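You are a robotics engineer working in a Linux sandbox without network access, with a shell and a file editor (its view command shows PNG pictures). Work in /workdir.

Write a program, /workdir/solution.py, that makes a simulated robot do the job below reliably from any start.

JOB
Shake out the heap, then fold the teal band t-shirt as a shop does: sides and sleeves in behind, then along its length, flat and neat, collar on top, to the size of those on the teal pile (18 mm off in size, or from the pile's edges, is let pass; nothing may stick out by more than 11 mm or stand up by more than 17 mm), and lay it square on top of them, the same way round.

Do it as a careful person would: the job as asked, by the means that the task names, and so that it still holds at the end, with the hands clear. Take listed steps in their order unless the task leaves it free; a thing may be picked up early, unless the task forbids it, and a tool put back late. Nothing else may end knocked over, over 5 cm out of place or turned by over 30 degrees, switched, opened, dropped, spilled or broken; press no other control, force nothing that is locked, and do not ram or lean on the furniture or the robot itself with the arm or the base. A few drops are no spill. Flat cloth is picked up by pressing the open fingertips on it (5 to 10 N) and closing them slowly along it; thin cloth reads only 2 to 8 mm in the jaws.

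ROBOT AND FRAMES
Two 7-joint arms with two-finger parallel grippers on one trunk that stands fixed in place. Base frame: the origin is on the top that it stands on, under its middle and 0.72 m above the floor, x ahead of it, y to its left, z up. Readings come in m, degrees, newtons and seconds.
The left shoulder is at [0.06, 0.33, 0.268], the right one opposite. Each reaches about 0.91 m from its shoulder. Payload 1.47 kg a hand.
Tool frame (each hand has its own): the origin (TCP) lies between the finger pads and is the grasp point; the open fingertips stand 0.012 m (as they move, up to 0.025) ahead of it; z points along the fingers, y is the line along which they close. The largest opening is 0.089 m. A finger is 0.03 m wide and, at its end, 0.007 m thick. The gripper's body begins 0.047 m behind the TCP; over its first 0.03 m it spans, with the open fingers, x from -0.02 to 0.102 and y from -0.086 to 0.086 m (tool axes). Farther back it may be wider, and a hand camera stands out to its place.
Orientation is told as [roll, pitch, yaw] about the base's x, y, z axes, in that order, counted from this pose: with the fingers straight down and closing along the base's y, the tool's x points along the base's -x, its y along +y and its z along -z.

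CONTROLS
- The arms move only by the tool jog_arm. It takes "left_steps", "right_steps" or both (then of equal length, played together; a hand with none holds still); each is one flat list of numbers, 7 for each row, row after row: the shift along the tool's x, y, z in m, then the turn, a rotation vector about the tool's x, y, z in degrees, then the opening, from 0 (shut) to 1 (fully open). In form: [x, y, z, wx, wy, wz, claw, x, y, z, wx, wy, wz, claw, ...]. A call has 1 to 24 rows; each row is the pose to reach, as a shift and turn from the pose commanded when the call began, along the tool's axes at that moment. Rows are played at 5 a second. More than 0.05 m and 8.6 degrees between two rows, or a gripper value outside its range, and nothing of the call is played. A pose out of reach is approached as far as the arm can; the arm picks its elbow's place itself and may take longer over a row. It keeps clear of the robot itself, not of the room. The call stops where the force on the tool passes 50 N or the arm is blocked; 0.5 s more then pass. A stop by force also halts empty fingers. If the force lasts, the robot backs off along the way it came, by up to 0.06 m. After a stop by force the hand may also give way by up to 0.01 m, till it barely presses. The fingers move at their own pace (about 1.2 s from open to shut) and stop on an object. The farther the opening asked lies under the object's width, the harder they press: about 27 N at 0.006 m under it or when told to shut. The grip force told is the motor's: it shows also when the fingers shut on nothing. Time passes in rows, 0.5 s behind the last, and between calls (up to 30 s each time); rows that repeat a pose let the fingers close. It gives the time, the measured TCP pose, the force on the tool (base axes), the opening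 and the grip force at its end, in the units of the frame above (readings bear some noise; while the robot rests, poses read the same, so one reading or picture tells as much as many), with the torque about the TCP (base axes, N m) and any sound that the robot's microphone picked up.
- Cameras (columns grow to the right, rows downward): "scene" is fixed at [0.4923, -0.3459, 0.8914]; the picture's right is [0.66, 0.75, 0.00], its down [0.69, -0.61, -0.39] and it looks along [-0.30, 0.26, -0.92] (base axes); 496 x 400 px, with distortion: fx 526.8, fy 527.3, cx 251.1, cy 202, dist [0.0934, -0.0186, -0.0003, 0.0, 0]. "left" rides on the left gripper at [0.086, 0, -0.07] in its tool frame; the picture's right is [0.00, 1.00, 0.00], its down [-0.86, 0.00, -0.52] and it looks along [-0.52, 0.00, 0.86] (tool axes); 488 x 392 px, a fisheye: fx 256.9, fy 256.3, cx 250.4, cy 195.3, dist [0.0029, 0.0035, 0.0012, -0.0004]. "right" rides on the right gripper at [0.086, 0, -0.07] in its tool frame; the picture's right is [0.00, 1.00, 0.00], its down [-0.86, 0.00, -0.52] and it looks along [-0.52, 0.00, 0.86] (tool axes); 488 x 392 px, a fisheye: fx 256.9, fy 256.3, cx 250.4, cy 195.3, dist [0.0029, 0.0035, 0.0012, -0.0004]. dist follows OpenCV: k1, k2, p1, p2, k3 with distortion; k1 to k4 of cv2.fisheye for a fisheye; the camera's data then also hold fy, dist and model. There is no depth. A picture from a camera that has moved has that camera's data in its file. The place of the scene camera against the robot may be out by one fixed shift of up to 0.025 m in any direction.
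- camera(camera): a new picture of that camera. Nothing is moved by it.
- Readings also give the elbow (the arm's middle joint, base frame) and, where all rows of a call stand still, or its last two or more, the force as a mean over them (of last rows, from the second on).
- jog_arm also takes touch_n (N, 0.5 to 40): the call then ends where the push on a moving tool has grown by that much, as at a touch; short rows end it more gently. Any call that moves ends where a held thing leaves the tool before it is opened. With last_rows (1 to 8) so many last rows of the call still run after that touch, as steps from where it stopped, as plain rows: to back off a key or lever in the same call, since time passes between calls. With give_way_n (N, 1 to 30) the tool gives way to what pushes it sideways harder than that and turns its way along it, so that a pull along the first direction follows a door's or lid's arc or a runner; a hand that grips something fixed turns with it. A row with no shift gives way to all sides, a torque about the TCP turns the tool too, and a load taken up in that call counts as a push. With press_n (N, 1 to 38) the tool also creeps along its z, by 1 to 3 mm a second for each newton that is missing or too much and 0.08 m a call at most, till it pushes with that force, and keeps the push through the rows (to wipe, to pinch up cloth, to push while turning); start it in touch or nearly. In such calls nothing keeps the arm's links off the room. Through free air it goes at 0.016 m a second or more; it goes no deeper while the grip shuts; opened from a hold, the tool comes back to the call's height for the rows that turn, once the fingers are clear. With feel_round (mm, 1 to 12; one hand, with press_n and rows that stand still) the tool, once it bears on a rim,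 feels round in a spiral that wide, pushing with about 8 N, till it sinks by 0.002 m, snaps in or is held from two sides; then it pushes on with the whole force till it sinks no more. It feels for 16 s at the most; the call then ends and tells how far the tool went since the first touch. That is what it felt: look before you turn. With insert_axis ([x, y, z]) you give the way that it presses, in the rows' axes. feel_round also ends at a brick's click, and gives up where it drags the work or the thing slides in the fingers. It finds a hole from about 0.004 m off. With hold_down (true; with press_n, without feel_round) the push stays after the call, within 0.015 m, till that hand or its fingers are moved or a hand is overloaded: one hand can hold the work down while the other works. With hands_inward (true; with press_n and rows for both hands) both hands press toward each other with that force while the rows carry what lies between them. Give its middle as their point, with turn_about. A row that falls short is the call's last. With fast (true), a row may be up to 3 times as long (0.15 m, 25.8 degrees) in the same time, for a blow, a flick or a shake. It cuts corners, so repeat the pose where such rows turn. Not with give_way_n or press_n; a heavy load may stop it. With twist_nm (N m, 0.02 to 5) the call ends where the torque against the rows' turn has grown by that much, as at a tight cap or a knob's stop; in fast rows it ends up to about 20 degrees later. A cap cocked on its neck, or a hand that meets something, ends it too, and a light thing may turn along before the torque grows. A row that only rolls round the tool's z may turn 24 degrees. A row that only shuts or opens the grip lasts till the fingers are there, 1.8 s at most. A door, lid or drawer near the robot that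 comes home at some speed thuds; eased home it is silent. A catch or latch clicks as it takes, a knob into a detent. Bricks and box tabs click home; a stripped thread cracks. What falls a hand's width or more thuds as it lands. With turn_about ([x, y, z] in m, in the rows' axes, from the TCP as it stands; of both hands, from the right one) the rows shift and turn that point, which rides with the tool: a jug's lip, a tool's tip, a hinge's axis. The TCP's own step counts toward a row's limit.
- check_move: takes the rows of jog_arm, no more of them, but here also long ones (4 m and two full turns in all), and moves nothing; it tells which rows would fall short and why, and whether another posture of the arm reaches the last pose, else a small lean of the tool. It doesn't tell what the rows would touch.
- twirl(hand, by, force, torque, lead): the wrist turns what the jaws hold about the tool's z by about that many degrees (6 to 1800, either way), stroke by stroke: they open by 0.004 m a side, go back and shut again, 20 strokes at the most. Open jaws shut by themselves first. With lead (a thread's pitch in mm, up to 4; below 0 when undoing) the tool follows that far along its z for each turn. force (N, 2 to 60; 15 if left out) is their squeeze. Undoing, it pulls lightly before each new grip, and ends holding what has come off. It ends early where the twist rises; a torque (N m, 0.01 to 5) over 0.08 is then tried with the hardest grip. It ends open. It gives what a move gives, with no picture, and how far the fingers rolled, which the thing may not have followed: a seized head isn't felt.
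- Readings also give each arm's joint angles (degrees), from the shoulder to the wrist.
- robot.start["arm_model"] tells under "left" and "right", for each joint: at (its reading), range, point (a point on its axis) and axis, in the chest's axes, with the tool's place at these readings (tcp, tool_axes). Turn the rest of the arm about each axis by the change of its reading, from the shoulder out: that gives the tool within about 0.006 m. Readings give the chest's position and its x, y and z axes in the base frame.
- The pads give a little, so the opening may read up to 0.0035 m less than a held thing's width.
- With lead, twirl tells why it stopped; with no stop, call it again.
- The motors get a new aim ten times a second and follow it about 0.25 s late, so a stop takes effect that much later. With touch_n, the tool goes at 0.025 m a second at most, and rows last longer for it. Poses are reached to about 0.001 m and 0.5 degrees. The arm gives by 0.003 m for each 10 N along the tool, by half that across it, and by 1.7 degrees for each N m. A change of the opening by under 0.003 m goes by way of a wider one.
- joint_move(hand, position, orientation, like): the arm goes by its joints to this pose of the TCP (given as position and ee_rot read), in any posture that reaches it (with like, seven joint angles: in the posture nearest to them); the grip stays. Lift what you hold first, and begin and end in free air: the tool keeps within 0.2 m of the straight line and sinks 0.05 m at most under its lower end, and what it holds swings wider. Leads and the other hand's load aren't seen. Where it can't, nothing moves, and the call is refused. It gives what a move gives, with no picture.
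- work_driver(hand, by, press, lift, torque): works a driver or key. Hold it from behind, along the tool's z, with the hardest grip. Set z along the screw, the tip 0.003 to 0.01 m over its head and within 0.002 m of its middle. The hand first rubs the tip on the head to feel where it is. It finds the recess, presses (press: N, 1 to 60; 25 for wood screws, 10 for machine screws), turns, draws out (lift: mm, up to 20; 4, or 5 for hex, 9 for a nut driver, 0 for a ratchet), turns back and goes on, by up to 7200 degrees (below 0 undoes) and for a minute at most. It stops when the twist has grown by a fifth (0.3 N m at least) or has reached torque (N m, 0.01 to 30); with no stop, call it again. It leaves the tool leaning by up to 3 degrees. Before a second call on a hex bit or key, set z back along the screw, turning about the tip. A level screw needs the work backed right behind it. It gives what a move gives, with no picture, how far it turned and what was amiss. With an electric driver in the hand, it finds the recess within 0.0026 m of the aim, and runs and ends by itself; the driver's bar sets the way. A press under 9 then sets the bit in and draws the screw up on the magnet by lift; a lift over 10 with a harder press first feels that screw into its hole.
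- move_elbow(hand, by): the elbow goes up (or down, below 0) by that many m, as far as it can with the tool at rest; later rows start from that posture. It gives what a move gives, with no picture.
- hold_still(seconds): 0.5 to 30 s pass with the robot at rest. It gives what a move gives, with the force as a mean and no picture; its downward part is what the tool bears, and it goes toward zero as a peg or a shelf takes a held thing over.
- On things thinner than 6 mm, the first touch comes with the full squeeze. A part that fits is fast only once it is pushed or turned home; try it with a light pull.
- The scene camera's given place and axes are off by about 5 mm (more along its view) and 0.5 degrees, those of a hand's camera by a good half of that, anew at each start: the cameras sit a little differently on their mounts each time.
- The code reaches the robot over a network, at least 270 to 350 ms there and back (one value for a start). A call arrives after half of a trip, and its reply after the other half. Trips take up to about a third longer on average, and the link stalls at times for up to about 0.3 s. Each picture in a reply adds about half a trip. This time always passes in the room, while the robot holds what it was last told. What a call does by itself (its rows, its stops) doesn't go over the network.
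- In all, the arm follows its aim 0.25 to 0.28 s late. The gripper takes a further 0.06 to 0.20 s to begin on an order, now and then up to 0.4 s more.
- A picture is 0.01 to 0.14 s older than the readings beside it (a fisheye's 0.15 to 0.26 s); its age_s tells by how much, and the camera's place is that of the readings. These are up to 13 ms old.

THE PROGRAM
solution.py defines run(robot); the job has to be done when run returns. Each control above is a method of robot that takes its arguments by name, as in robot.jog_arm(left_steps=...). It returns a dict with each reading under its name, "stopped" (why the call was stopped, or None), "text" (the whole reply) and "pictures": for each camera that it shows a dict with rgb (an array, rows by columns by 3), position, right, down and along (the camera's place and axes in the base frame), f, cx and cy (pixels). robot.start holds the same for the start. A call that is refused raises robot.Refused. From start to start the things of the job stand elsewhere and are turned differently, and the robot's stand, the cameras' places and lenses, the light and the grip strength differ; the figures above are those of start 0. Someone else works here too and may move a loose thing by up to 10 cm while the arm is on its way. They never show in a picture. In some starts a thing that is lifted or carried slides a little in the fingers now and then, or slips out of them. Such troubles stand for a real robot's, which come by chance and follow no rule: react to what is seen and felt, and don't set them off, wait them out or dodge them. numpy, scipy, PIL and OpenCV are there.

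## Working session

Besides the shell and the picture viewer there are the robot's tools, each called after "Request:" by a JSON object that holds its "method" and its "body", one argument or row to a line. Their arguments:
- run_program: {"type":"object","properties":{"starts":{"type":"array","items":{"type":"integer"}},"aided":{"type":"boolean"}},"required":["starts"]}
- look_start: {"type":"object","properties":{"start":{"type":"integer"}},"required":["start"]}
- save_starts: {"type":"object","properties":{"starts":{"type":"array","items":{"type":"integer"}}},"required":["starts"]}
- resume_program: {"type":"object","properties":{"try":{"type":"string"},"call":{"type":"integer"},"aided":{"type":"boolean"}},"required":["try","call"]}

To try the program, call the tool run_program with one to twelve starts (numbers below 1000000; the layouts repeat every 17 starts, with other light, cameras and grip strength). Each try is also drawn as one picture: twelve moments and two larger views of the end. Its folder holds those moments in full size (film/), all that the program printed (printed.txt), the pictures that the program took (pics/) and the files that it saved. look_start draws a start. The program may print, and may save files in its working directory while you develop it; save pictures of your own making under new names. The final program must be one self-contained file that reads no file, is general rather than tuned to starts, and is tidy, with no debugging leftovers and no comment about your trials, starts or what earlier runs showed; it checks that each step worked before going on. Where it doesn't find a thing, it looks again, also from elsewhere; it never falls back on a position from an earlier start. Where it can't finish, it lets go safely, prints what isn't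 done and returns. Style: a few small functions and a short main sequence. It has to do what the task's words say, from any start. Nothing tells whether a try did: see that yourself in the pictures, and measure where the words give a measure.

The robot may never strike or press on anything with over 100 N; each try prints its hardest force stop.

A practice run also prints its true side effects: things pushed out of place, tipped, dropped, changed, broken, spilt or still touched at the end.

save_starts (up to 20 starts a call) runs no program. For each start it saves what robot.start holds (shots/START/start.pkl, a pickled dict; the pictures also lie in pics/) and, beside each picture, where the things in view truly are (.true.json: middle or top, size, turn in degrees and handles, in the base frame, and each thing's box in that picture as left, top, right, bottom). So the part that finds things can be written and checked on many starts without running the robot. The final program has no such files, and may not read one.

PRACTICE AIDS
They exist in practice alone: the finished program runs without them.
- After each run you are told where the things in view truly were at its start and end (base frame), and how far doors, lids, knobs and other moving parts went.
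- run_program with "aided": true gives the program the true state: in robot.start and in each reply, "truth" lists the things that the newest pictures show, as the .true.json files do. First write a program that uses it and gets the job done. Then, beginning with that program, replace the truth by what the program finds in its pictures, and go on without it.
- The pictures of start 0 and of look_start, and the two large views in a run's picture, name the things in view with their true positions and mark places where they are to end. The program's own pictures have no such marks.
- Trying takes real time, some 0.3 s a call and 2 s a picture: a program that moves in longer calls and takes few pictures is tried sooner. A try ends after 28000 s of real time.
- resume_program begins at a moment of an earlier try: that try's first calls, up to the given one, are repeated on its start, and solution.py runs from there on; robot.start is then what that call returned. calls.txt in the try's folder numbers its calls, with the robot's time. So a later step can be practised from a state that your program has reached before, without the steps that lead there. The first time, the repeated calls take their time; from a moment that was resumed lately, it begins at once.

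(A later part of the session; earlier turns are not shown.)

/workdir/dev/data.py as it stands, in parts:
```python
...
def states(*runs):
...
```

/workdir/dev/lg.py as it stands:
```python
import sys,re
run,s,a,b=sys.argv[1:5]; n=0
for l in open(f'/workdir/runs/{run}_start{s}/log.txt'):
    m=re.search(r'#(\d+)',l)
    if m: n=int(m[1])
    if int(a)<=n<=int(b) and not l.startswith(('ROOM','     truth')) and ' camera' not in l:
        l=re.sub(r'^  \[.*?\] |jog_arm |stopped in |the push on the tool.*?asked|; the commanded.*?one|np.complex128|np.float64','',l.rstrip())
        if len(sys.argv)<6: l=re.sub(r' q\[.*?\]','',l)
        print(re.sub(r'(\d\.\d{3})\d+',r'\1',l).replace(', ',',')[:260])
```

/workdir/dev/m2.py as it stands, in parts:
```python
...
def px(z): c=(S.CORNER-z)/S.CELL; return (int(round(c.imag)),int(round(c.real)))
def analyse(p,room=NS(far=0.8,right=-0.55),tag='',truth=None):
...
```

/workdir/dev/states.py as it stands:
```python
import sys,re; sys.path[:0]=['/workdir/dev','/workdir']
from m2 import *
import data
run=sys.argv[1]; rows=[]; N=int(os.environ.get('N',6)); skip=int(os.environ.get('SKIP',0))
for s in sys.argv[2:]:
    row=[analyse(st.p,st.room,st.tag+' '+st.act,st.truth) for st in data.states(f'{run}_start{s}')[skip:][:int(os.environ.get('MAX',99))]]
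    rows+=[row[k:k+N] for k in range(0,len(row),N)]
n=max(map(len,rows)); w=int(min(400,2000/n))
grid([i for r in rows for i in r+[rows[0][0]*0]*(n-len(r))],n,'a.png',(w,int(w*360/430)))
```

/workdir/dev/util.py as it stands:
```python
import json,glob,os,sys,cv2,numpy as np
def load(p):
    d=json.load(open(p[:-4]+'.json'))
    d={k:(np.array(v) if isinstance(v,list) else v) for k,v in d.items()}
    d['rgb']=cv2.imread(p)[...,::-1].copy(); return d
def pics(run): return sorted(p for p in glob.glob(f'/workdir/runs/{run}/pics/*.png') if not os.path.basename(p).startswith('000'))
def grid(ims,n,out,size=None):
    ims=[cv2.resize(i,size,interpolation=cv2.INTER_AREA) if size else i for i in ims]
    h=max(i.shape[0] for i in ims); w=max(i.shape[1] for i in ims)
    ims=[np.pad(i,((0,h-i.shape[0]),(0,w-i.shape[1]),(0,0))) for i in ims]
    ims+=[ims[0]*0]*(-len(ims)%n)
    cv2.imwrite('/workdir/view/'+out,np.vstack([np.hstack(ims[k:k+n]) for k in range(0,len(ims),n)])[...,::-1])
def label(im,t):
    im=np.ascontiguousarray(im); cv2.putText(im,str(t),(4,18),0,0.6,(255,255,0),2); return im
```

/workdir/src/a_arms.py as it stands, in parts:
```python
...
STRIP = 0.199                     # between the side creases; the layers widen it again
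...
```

View /workdir/view/a.png

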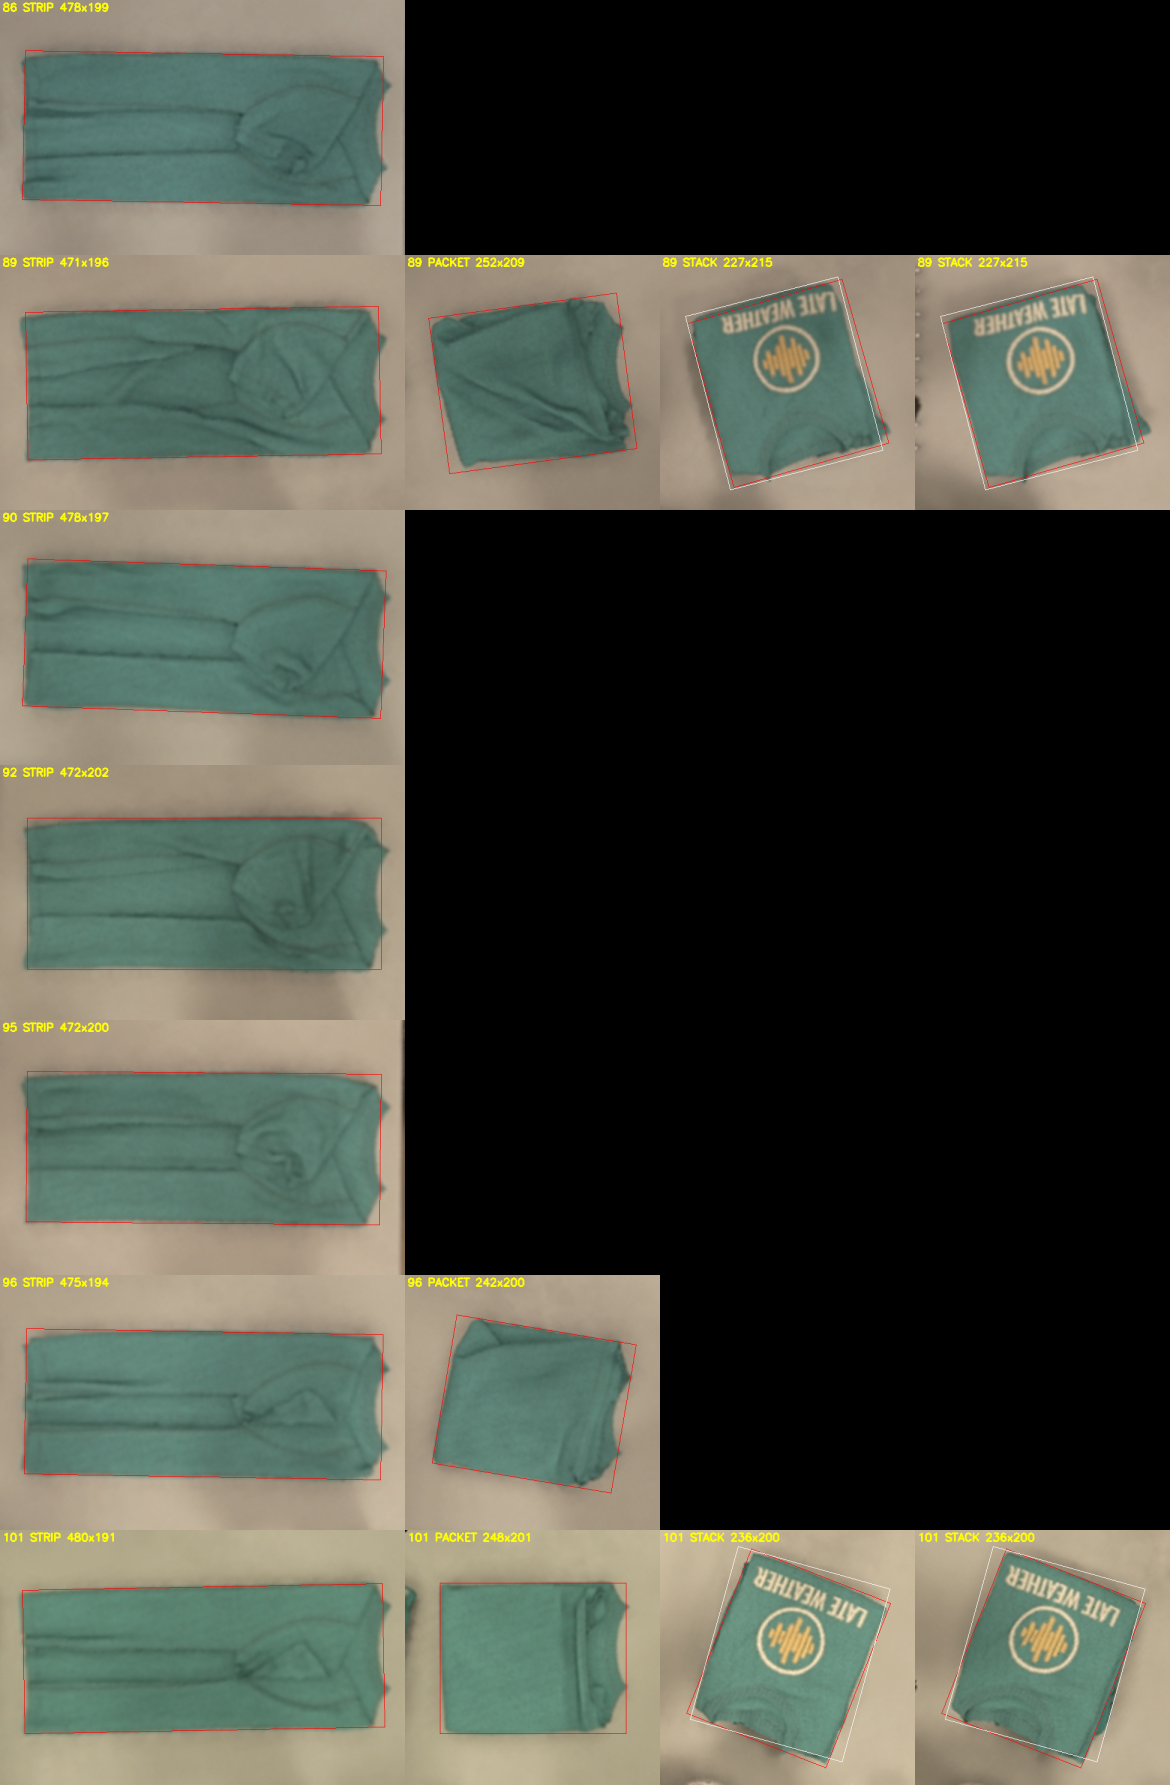

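```bash
cd /workdir; export OMP_NUM_THREADS=1 OPENBLAS_NUM_THREADS=1; python dev/lg.py 032 89 105 138 | grep -v joint_move | cut -c1-170;  python dev/lg.py 032 101 89 122 | grep -v joint_move | cut -c1-170; python dev/lg.py 032 96 137 150 | grep -v joint_move | cut -c1-170
cat > dev/tailpics.py <<'E'
"""The pictures from STRIP on, one row for each start."""
import sys; sys.path[:0]=['/workdir/dev']
from util import *
rows=[]; W=int(os.environ.get('W',300))
for s in sys.argv[2:]:
    run=f'{sys.argv[1]}_start{s}'; ps=pics(run); k=-1; first=None
    for l in open(f'/workdir/runs/{run}/log.txt'):
        if ' camera ' in l: k+=1
        if l.startswith('STRIP'): first=k
    pick=[first+int(j) for j in os.environ.get('K','1,2,3,5,7,8').split(',')]
    rows.append([label(cv2.resize((255*(cv2.imread(ps[j])[...,::-1]/255.)**0.7).astype('u1'),(W,W*392//488),interpolation=cv2.INTER_AREA),s+':'+os.path.basename(ps[j])[:5]) if j<len(ps) else np.zeros((W*392//488,W,3),'u1') for j in pick])
grid([i for r in rows for i in r],len(rows[0]),'a.png')
E
W=340 python dev/tailpics.py 032 89 96 101 86 90
```

```text
t=282.5 #105 1   L [0.295,0.329,0.424] F[0.2,0.6,0.6] w88.8 R [0.363,-0.26,0.504] F[-0.6,0.8,1.1] w88.5
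  area 0.091
STRIP {'centre': (0.315-0.210j),'axis': (-0.017+0.999j),'length': 0.471,'width': 0.196} beyond 0.006 fill 0.988 False [191,198,196,192,197,196,192]
t=289.7 #109 6   L [0.398,0.028,0.026] F[-0.3,-0.8,0.1] w49.9 R [0.223,0.023,0.026] F[0.3,-0.1,0.0] w49.8
t=297.9 #110 11   L [0.401,0.011,0.028] F[1.4,-1.2,6.4] w3.2 R [0.224,0.006,0.027] F[0.0,-0.2,4.7] w3.6
t=300.7 #111 10   L [0.401,0.111,0.275] F[-0.3,-1.2,-0.5] w2.2 R [0.218,0.097,0.272] F[-0.1,-0.4,-0.5] w3.6
t=302.9 #112 3   L [0.403,0.026,0.259] F[0.3,-0.2,-0.4] w2.2 R [0.220,0.011,0.258] F[-0.2,0.0,-0.4] w3.6
  area 0.028
t=305.5 #114 2   L [0.408,0.027,0.214] F[-0.2,-0.4,-0.4] w2.2 R [0.225,0.015,0.213] F[0.5,-0.4,0.0] w3.6
t=308.9 #115 12   L [0.411,-0.165,0.037] F[-1.0,0.5,1.2] w2.2 R [0.231,-0.167,0.038] F[1.2,0.4,2.4] w3.6
t=312.2 #117 6   L [0.423,-0.204,0.084] F[0.4,0.1,0.3] w35.3 R [0.212,-0.209,0.097] F[0.4,0.8,0.1] w35.4 left hand out of reach,approached as far as the arm can: row 6 (r
t=314.9 #118 5   L [0.422,-0.194,0.293] F[0.0,-0.4,0.8] w35.3 R [0.208,-0.205,0.295] F[-0.1,-0.1,0.2] w35.4
t=322.0 #121 1   L [0.295,0.330,0.424] F[-1.1,0.0,-0.3] w88.4 R [0.292,-0.119,0.353] F[-0.6,-0.2,-0.8] w88.9
  area 0.050
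PACKET {'centre': (0.309-0.094j),'axis': (-0.130+0.991j),'length': 0.252,'width': 0.209} beyond 0.001 fill 0.956 False [201,211,210,208,206,203,196]
t=324.8 #123 3   L [0.329,0.222,0.423] F[-0.2,-0.1,0.8] w88.4
  pile {'centre': (0.361+0.207j),'axis': (0.968+0.250j),'length': 0.239,'width': 0.21,'print': (0.014-0.003j)}
t=331.9 #127 6   L [0.410,-0.184,0.029] F[-0.1,-0.5,3.4] w58.6 R [0.240,-0.209,0.028] F[-0.6,1.7,8.4] w59.5
t=335.8 #128 11   L [0.409,-0.169,0.032] F[-0.9,-1.3,8.5] w7.9 R [0.241,-0.191,0.031] F[2.2,-2.9,15.0] w7.4
t=338.4 #129 5   L [0.406,-0.121,0.125] F[0.3,-0.4,-0.2] w7.0 R [0.232,-0.149,0.124] F[1.0,0.1,-0.6] w5.6
t=340.6 #130 6   L [0.398,0.035,0.260] F[0.7,0.5,0.3] w7.0 R [0.224,0.006,0.259] F[1.0,-0.9,-0.2] w5.6
  area None
  area 0.015
t=346.8 #133 17   L [0.489,0.330,0.319] F[0.3,-0.7,0.0] w6.4 R [0.529,0.159,0.318] F[0.4,0.0,0.3] w4.5
t=348.9 #134 3   L [0.489,0.329,0.245] F[-0.4,-0.4,-0.5] w6.4 R [0.531,0.161,0.247] F[-0.3,-0.3,0.1] w4.5
t=352.4 #135 12   L [0.257,0.265,0.081] F[-2.4,7.7,7.8] w6.4 R [0.296,0.093,0.078] F[6.3,-7.5,-2.1] w5.1
t=356.2 #137 6   L [0.214,0.274,0.139] F[-0.2,0.4,-0.3] w35.7 R [0.257,0.069,0.138] F[0.7,0.0,-0.2] w35.9
t=359.2 #138 10   L [0.215,0.278,0.295] F[-0.3,-0.2,-0.3] w35.7 R [0.361,-0.199,0.296] F[0.2,0.4,-0.4] w35.9
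t=253.0 #89 1   L [0.295,0.329,0.424] F[-1.0,-0.5,0.7] w88.9 R [0.363,-0.258,0.503] F[0.4,0.1,-0.4] w88.9
  area 0.090
STRIP {'centre': (0.321-0.201j),'axis': (-0.017+0.999j),'length': 0.479,'width': 0.191} beyond 0.005 fill 0.990 False [194,191,190,189,190,191,188]
t=261.9 #93 6   L [0.402,0.038,0.025] F[0.5,0.0,1.7] w50.0 R [0.228,0.035,0.026] F[0.3,0.7,0.9] w49.8
t=266.2 #94 11   L [0.405,0.020,0.027] F[-0.2,-0.8,5.6] w5.2 R [0.229,0.017,0.027] F[0.6,-1.5,4.6] w3.6
t=269.2 #95 10   L [0.404,0.113,0.273] F[0.0,1.0,0.3] w5.0 R [0.223,0.103,0.275] F[0.9,0.1,0.1] w3.3
t=271.5 #96 3   L [0.408,0.026,0.258] F[-0.8,0.3,0.2] w5.0 R [0.226,0.014,0.259] F[0.9,-0.2,0.1] w3.3
  area 0.026
t=274.2 #98 2   L [0.397,0.038,0.214] F[0.0,-0.4,0.3] w5.0 R [0.215,0.028,0.214] F[0.9,-0.3,-0.5] w3.3
t=277.5 #99 12   L [0.401,-0.155,0.038] F[-1.8,1.4,1.1] w4.3 R [0.222,-0.154,0.039] F[2.4,0.8,2.5] w3.3
t=280.7 #101 6   L [0.423,-0.194,0.096] F[-0.3,0.2,0.2] w35.6 R [0.202,-0.195,0.098] F[0.8,0.6,-0.1] w35.3
t=283.5 #102 5   L [0.421,-0.185,0.294] F[0.0,0.4,-0.2] w35.6 R [0.197,-0.190,0.295] F[-0.9,-0.5,0.7] w35.3
t=290.2 #105 1   L [0.295,0.33,0.424] F[-0.8,-0.4,-0.6] w88.7 R [0.282,-0.108,0.353] F[0.8,0.5,-0.2] w88.5
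  area 0.048
PACKET {'centre': (0.307-0.076j),'axis': 1j,'length': 0.248,'width': 0.201} beyond 0.001 fill 0.973 False [189,198,200,200,202,200,197]
t=292.8 #107 4   L [0.287,0.223,0.423] F[1.5,-0.4,-0.5] w88.7
  pile {'centre': (0.319+0.209j),'axis': (0.963-0.267j),'length': 0.239,'width': 0.21,'print': (0.014-0.003j)}
t=301.1 #111 6   L [0.396,-0.181,0.028] F[0.2,0.0,4.1] w58.4 R [0.223,-0.160,0.028] F[-1.3,1.4,6.7] w58.8
t=304.7 #112 11   L [0.398,-0.164,0.030] F[-0.6,-0.9,8.7] w5.4 R [0.226,-0.142,0.031] F[0.3,-2.0,14.6] w7.7
t=307.4 #113 5   L [0.396,-0.116,0.123] F[-1.0,0.7,0.1] w4.7 R [0.220,-0.099,0.124] F[0.4,0.7,-1.0] w7.2
t=309.7 #114 6   L [0.404,0.014,0.258] F[0.1,0.2,-1.1] w4.7 R [0.229,0.032,0.259] F[-0.1,0.3,-0.7] w7.2
  area None
  area 0.021
t=315.1 #117 13   L [0.490,0.251,0.320] F[0.1,0.0,-0.1] w4.1 R [0.444,0.083,0.318] F[0.7,-0.2,0.2] w7.0
t=316.6 #118 3   L [0.490,0.252,0.246] F[-0.5,-0.9,-0.3] w4.1 R [0.444,0.083,0.244] F[0.6,0.1,0.2] w7.0
t=319.9 #119 12   L [0.264,0.317,0.080] F[2.1,-1.1,3.0] w4.5 R [0.206,0.150,0.079] F[1.3,0.1,2.8] w7.3
t=323.3 #121 6   L [0.230,0.347,0.139] F[-0.2,-0.6,-0.7] w35.2 R [0.160,0.140,0.138] F[0.2,-0.2,0.1] w35.3
t=326.9 #122 10   L [0.227,0.346,0.293] F[0.1,-0.2,0.6] w35.2 R [0.359,-0.194,0.295] F[0.2,0.3,-0.7] w35.3
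t=364.4 #137 1   L [0.296,0.330,0.423] F[0.5,-0.3,-0.2] w88.6 R [0.364,-0.172,0.502] F[0.1,-0.7,0.2] w88.6
  area 0.090
STRIP {'centre': (0.314-0.117j),'axis': (0.017+0.999j),'length': 0.475,'width': 0.193} beyond 0.004 fill 0.981 False [190,194,192,194,194,188,184]
t=371.6 #141 6   L [0.404,0.093,0.025] F[0.4,0.1,1.6] w50.0 R [0.229,0.118,0.026] F[0.2,-1.3,1.2] w50.0
t=379.8 #142 11   L [0.404,0.077,0.027] F[0.1,0.7,2.6] w5.2 R [0.228,0.102,0.027] F[-1.2,-2.7,5.7] w4.4
t=382.8 #143 10   L [0.407,0.090,0.275] F[0.3,0.0,-0.3] w4.8 R [0.223,0.109,0.274] F[0.6,0.0,-0.3] w4.1
t=384.2 #144 3   L [0.409,0.017,0.260] F[-0.4,-0.1,-1.2] w4.8 R [0.223,0.035,0.259] F[0.8,-0.4,0.4] w4.1
  area 0.027
t=386.0 #146 2   L [0.404,0.026,0.216] F[0.4,0.2,-0.6] w4.8 R [0.219,0.045,0.214] F[1.2,-0.2,0.2] w4.1
t=389.3 #147 12   L [0.400,-0.166,0.037] F[-1.3,0.8,1.4] w4.8 R [0.219,-0.137,0.037] F[0.6,0.3,1.6] w4.1
t=393.8 #149 6   L [0.418,-0.207,0.098] F[-0.5,0.6,0.5] w35.5 R [0.199,-0.174,0.098] F[-0.6,0.0,0.7] w36.0
t=396.4 #150 5   L [0.419,-0.201,0.295] F[-0.2,0.0,0.1] w35.5 R [0.197,-0.172,0.293] F[0.3,0.3,0.1] w36.0
```

View /workdir/view/a.png

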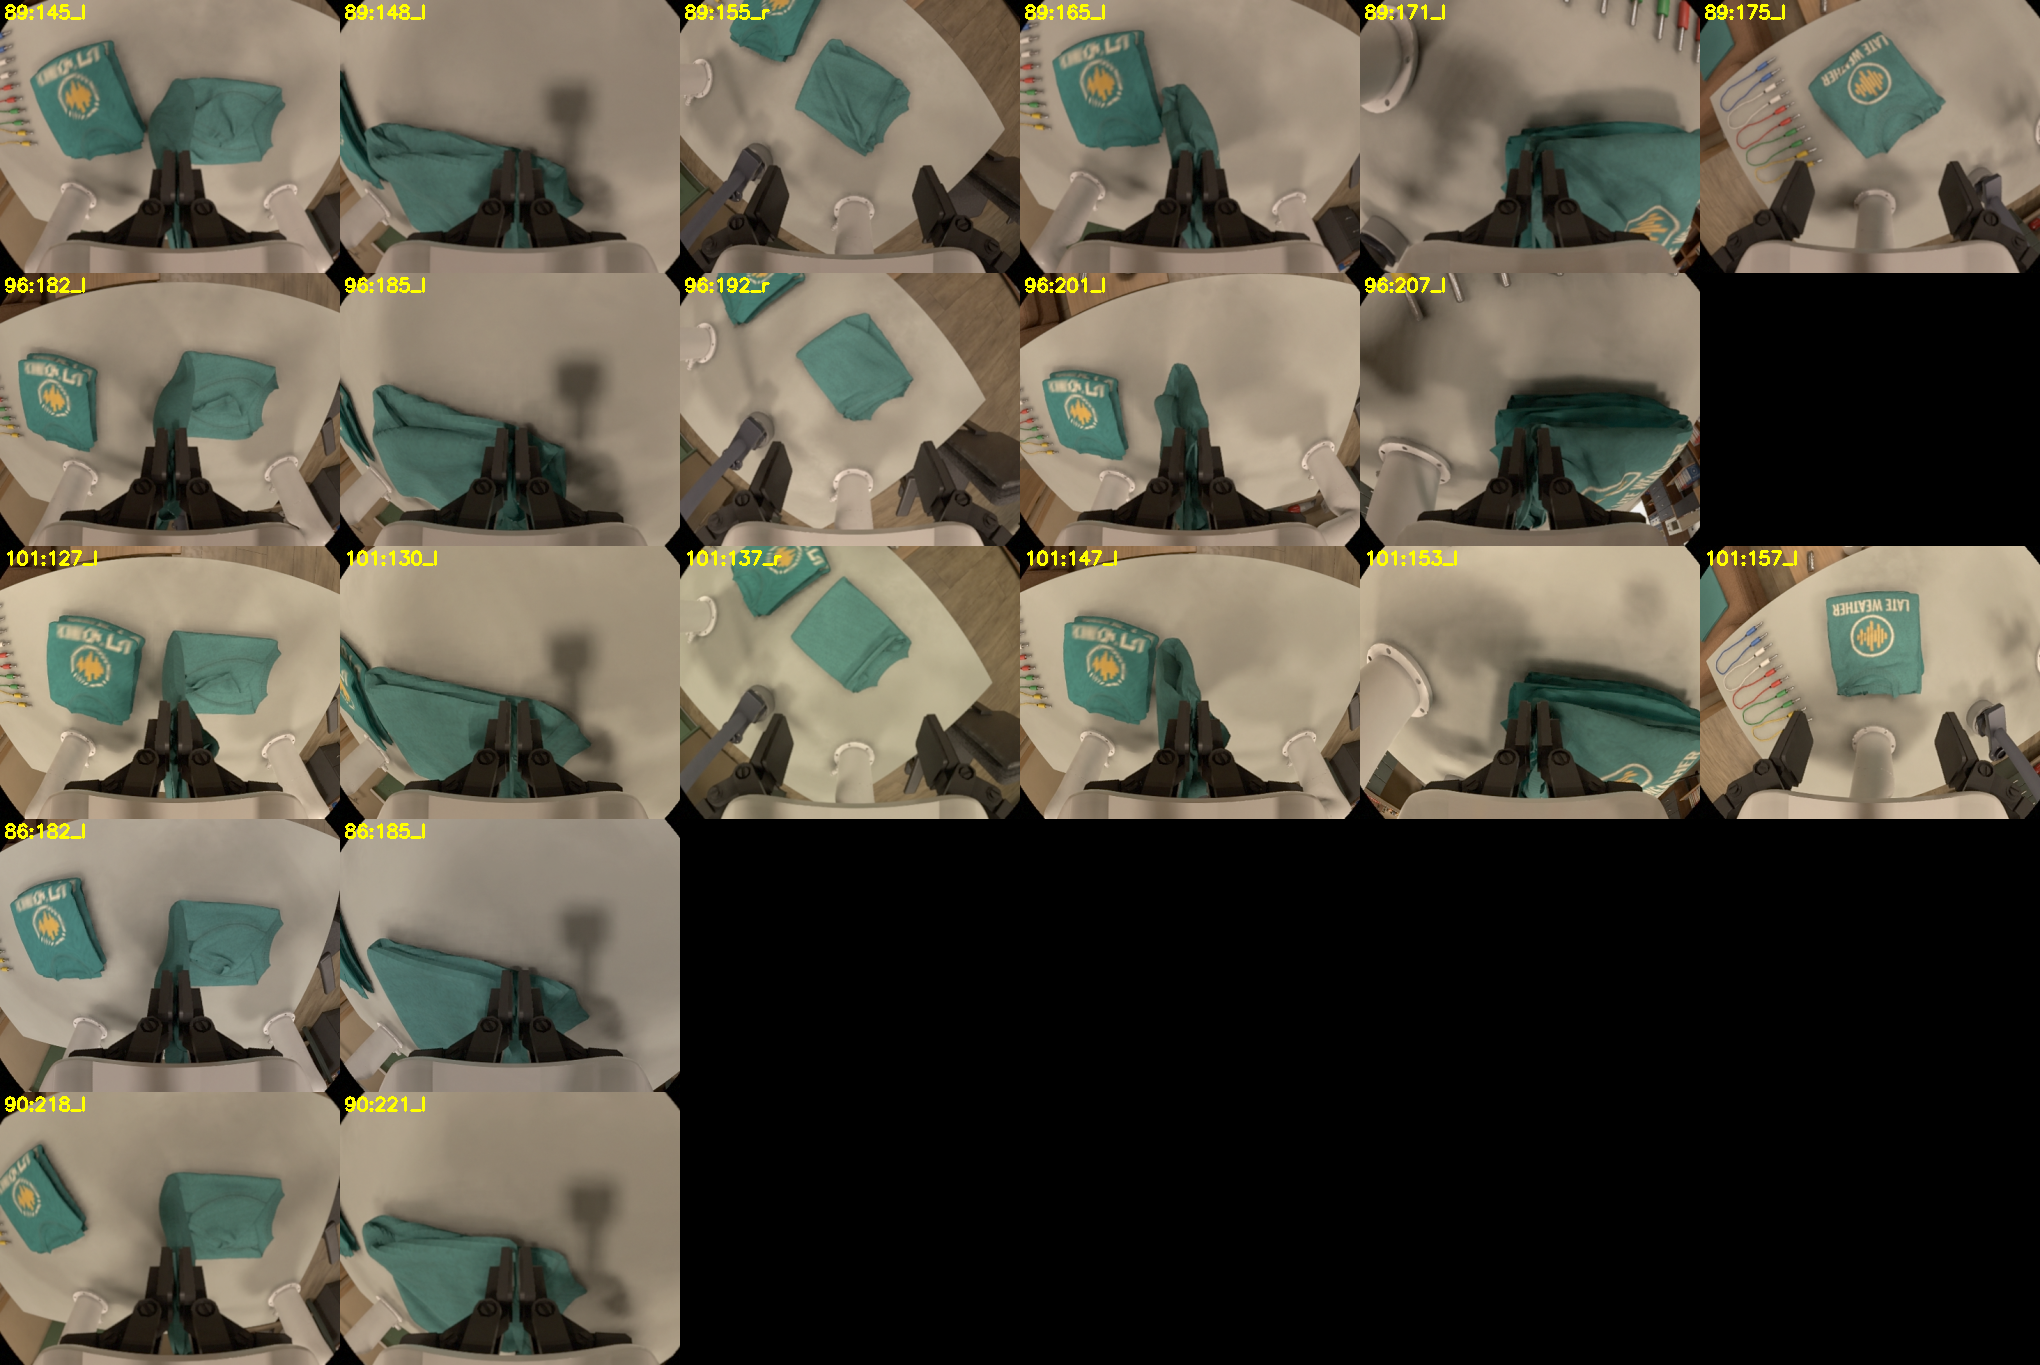

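```bash
cd /workdir; export OMP_NUM_THREADS=1 OPENBLAS_NUM_THREADS=1; cat dev/m2.py dev/data.py | head -70; N=9 SKIP=2 python dev/states.py 032 85 87 94 99 86 90 92 95
```

```text
import sys; sys.path[:0]=['/workdir/dev','/workdir']
from util import *
import solution as S
from types import SimpleNamespace as NS
S.say=lambda *a:None
def px(z): c=(S.CORNER-z)/S.CELL; return (int(round(c.imag)),int(round(c.real)))
def analyse(p,room=NS(far=0.8,right=-0.55),tag='',truth=None):
    pic=load(p); im=(255*(S.from_above(pic,0.004)/255.)**0.7).astype('u1')
    shirt=S.find_shirt(NS(picture=lambda h:pic),room,'right')
    if shirt:
        side=S.find_side(shirt,room.far); f=(lambda p:p) if side.sign>0 else np.conj
        if side.cost<0.03:
            cv2.polylines(im,[np.array([px(side.neck+side.top_axis*p) for p in f(S.TOP_EDGE)])],0,(255,0,0),1)
            cv2.polylines(im,[np.array([px(side.hem+side.low_axis*p) for p in f(S.HEM_CORNER-S.HEM)])],0,(255,0,0),1)
        cr=S.first_crease(shirt,side)
        for c in S.best_corners(shirt,side,[0.25+.2j,0.9-.3j],False) or (): cv2.circle(im,px(c),5,(255,0,255),2)
    if truth:
        cv2.circle(im,px(complex(*truth['neck'][:2])),4,(255,255,255),-1)
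        for k,c in enumerate(truth['own_corners']): cv2.circle(im,px(complex(*c[:2])),4,(0,0,255) if k<2 else (255,255,0),-1)
    im=im[60:420,155:585].copy()
    if shirt:
        cv2.putText(im,'c%.1f a%.0f %s %s %s'%(side.cost*1e3,shirt.area*1e3,'UP' if shirt.face_up else '','CR' if cr else '','flat' if side.flat else ''),(5,350),0,0.8,(255,255,255),2)
    return label(im,tag)
import sys,re,pickle; sys.path[:0]=['/workdir/dev','/workdir']
from util import *
from types import SimpleNamespace as NS
def states(*runs):
    out=[]
    for d in sorted(d for r in runs for d in glob.glob(f'/workdir/runs/{r}' if '_' in r else f'/workdir/runs/{r}_start*')):
        if not os.path.exists(d+'/log.txt'): continue
        L=open(d+'/log.txt').read().split('\n'); ps=pics(os.path.basename(d)); k=-1; truth=None; room=NS(far=.8,right=-.55,middle=-.1)
        for i,l in enumerate(L):
            if l.startswith('ROOM'):
                room=NS(far=float(re.search(r'far=(?:np.float64\()?([-\d.]+)',l)[1]),right=float(re.search(r'right=(?:np.float64\()?([-\d.]+)',l)[1]),middle=float(re.search(r'middle=(?:np.float64\()?([-\d.]+)',l)[1]))
            if ' camera ' in l: k+=1; truth=None
            if l.startswith('     truth'): truth=eval(l[10:])
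            if l.startswith('SEEN') and k<len(ps):
                act=next((x for x in L[i+1:] if not x.startswith(' ')),'')
                out.append(NS(p=ps[k],tag=d.split('start')[1]+':'+os.path.basename(ps[k])[:3],room=room,truth=truth,act=act[:8].split(' ')[0],run=os.path.basename(d)))
    return out
```

View /workdir/view/a.png

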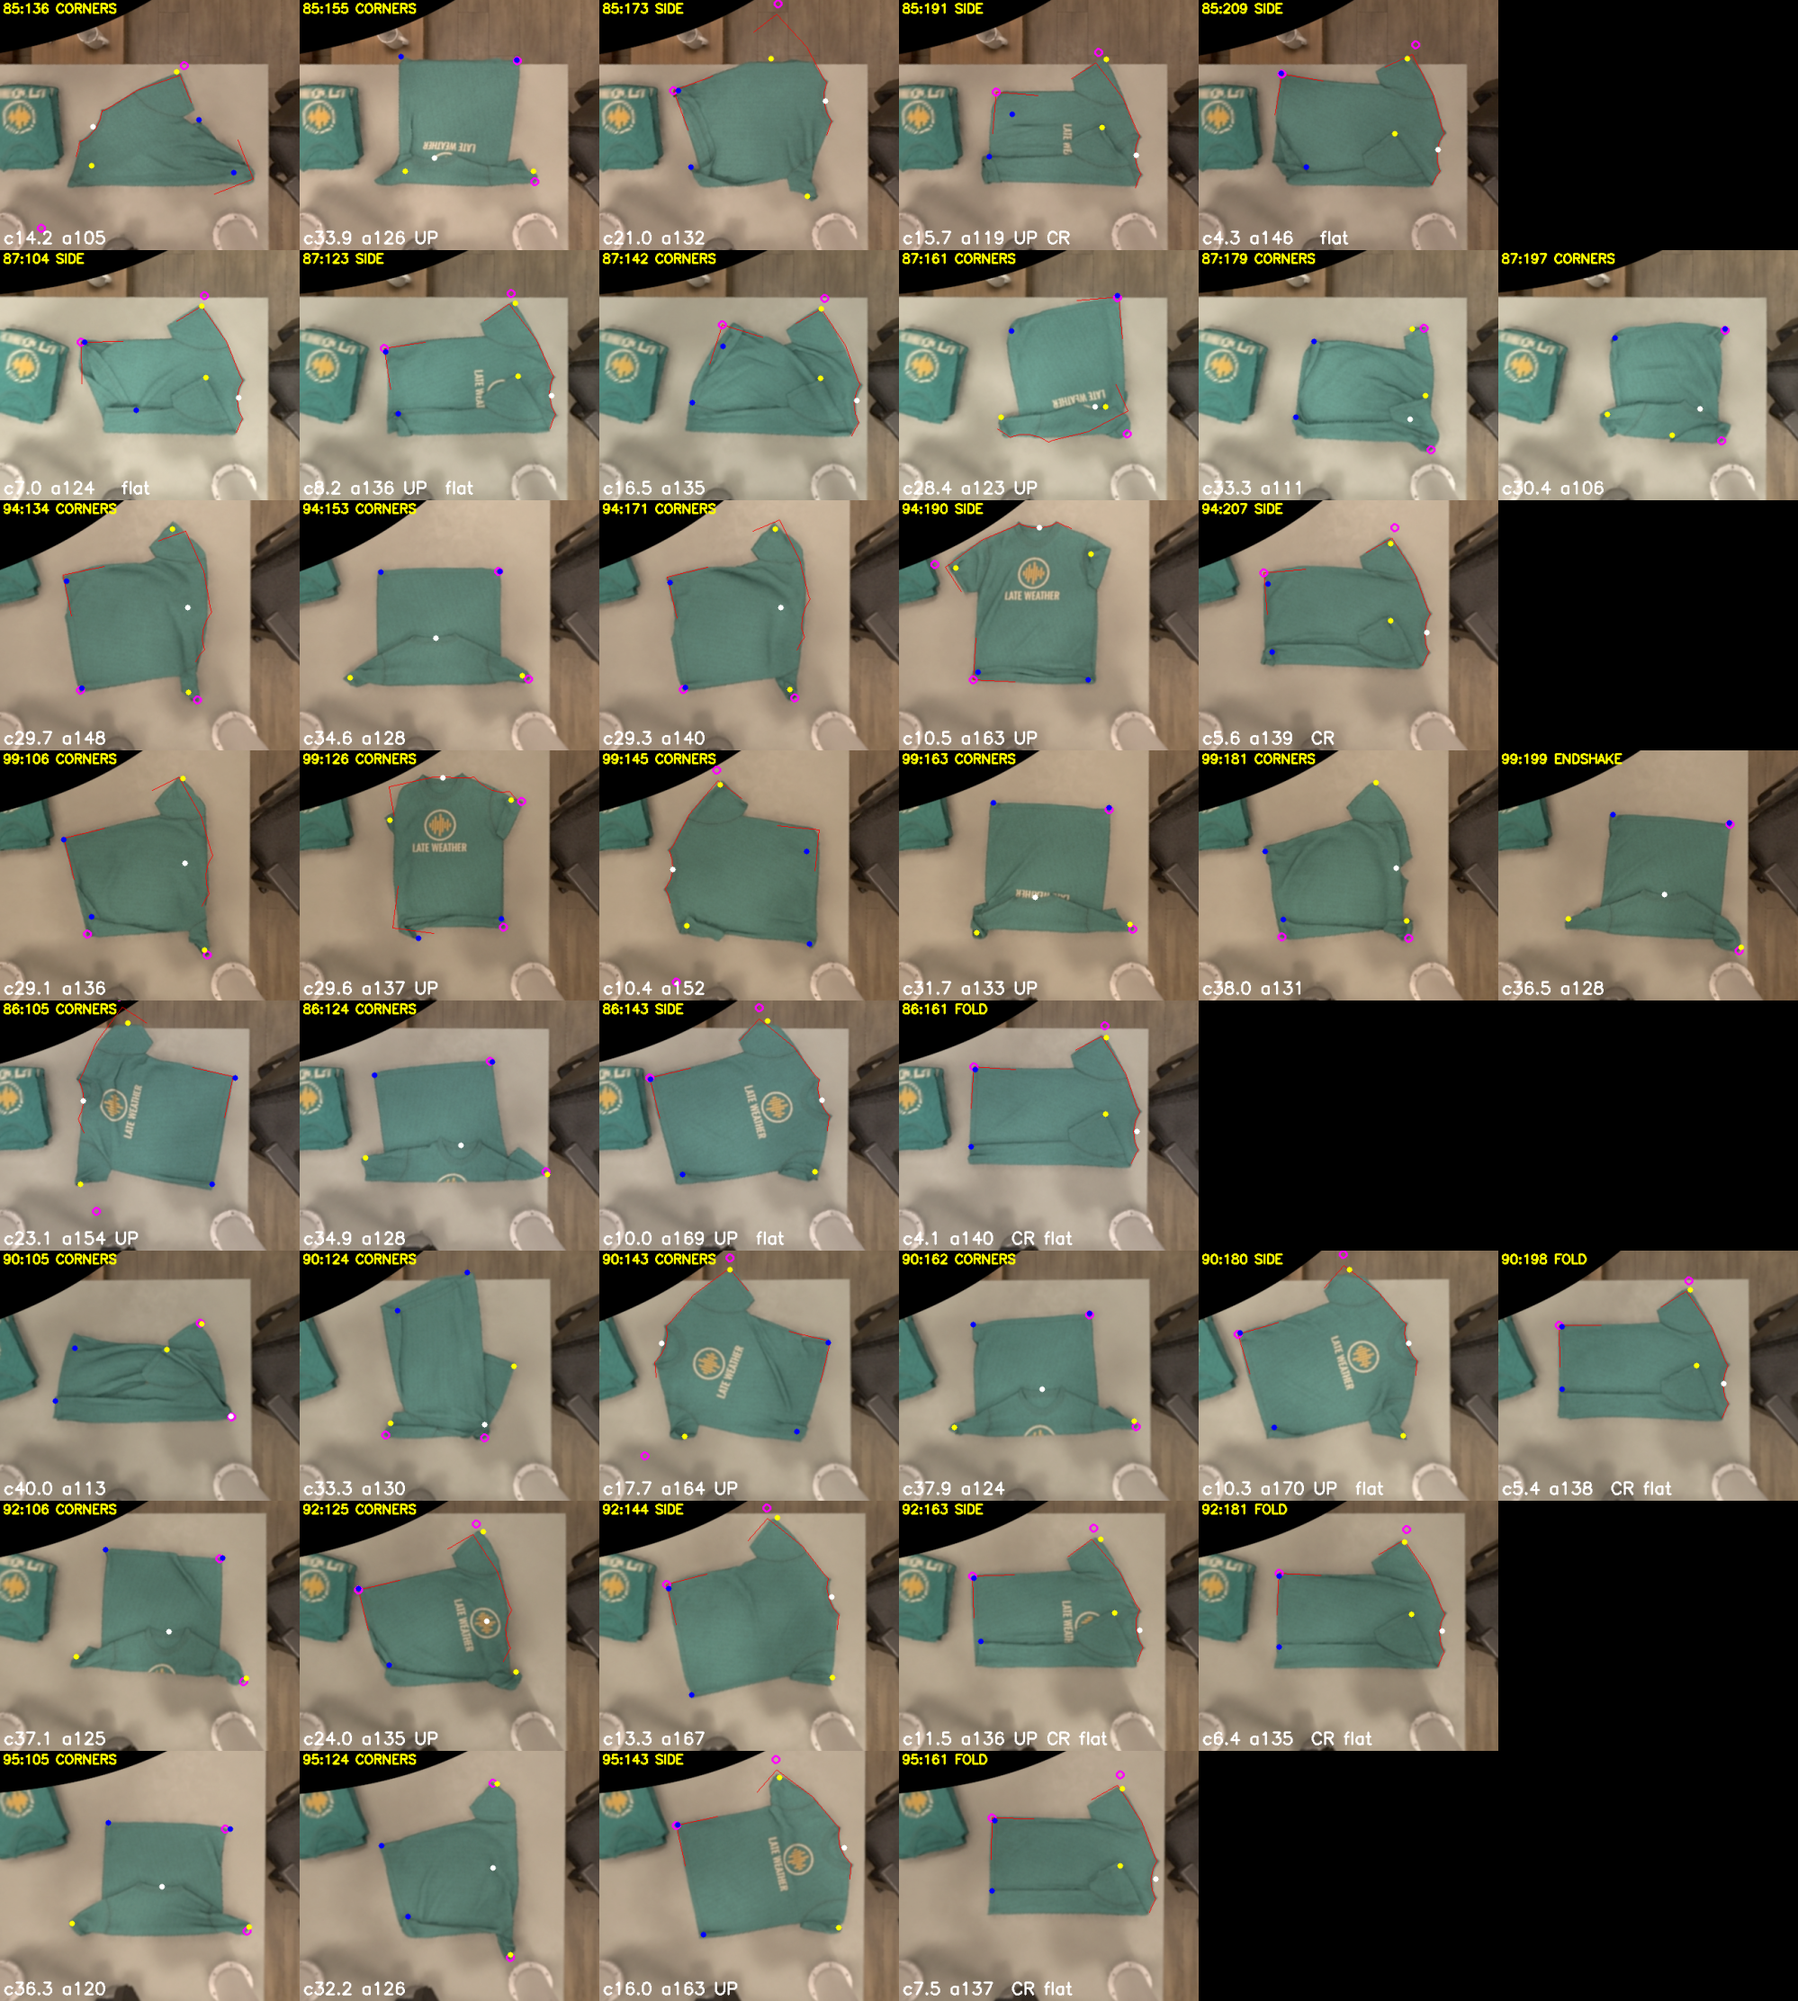

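```bash
cd /workdir; export OMP_NUM_THREADS=1 OPENBLAS_NUM_THREADS=1; cat > dev/holds.py <<'E'
"""Sheet of states with the corners that were really taken and the length of the last hold."""
import sys,re; sys.path[:0]=['/workdir/dev','/workdir']
from m2 import *
import data
def rich(run):
    sts=data.states(run); L=open(f'/workdir/runs/{run}/log.txt').read().split('\n'); k=-1; held=None; taken=None
    for l in L:
        m=re.search(r'L \[([-\d.]+), ([-\d.]+), ([-\d.]+)\].*? w([\d.]+).*R \[([-\d.]+), ([-\d.]+), ([-\d.]+)\].*? w([\d.]+)',l)
        if m:
            v=list(map(float,m.groups())); pq=[complex(v[0],v[1]),complex(v[4],v[5])]
            if v[3]<20 and v[7]<20: held=pq
            if 'press_n' in l and k>=0 and sts[k].taken is None: sts[k].taken=pq
        if l.startswith('SEEN') and k+1<len(sts): k+=1; sts[k].held=held; sts[k].taken=None
    return sts
if __name__=='__main__':
    rows=[]; a,b=map(int,os.environ.get('R','0,3').split(','))
    for s in sys.argv[2:]:
        for st in (rich(f'{sys.argv[1]}_start{s}')+[None]*20)[a:b]:
            if st is None: rows.append(rows[0]*0); continue
            im=analyse(st.p,st.room,st.tag+' '+st.act[:4]+' h%.0f'%(100*abs(st.held[0]-st.held[1])),st.truth)
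            for p in st.taken or (): cv2.drawMarker(im,(px(p)[0]-155,px(p)[1]-60),(0,255,0),1,18,3)
            rows.append(im)
    n=int(os.environ.get('N',9)); w=min(330,2000//n); grid(rows,n,'a.png',(w,int(w*360/430)))
E
R=0,3 python dev/holds.py 032 85 86 87 89 90 92 94 95 96 99 101; python - <<'E'
import sys; sys.path[:0]=['/workdir/dev','/workdir']
from holds import *
for s in (85,86,87,89,90,92,94,95,96,99,101): print(s,[(st.act[:4],round(100*abs(st.held[0]-st.held[1]))) for st in rich(f'032_start{s}')])
E
```

```text
85 [('SIDE', 49), ('SHAK', 39), ('CORN', 48), ('CORN', 42), ('SIDE', 34), ('SIDE', 40), ('SIDE', 36)]
86 [('CORN', 47), ('CORN', 38), ('CORN', 39), ('CORN', 45), ('SIDE', 40), ('FOLD', 43)]
87 [('SIDE', 49), ('SIDE', 35), ('SIDE', 33), ('SIDE', 44), ('CORN', 43), ('CORN', 36), ('CORN', 39), ('CORN', 34)]
89 [('CORN', 47), ('SIDE', 49), ('SIDE', 45), ('FOLD', 43)]
90 [('CORN', 47), ('SIDE', 39), ('CORN', 49), ('CORN', 27), ('CORN', 39), ('CORN', 48), ('SIDE', 39), ('FOLD', 42)]
92 [('CORN', 49), ('CORN', 49), ('CORN', 33), ('CORN', 38), ('SIDE', 39), ('SIDE', 42), ('FOLD', 43)]
94 [('ENDS', 46), ('CORN', 48), ('CORN', 35), ('CORN', 49), ('CORN', 33), ('SIDE', 33), ('SIDE', 43)]
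95 [('CORN', 48), ('CORN', 32), ('CORN', 48), ('CORN', 32), ('SIDE', 40), ('FOLD', 42)]
96 [('CORN', 45), ('CORN', 40), ('SIDE', 34), ('SIDE', 44), ('SIDE', 43), ('FOLD', 44)]
99 [('CORN', 48), ('CORN', 31), ('CORN', 33), ('CORN', 28), ('CORN', 37), ('CORN', 43), ('CORN', 36), ('ENDS', 45)]
101 [('SIDE', 49), ('SIDE', 44), ('FOLD', 43)]
```

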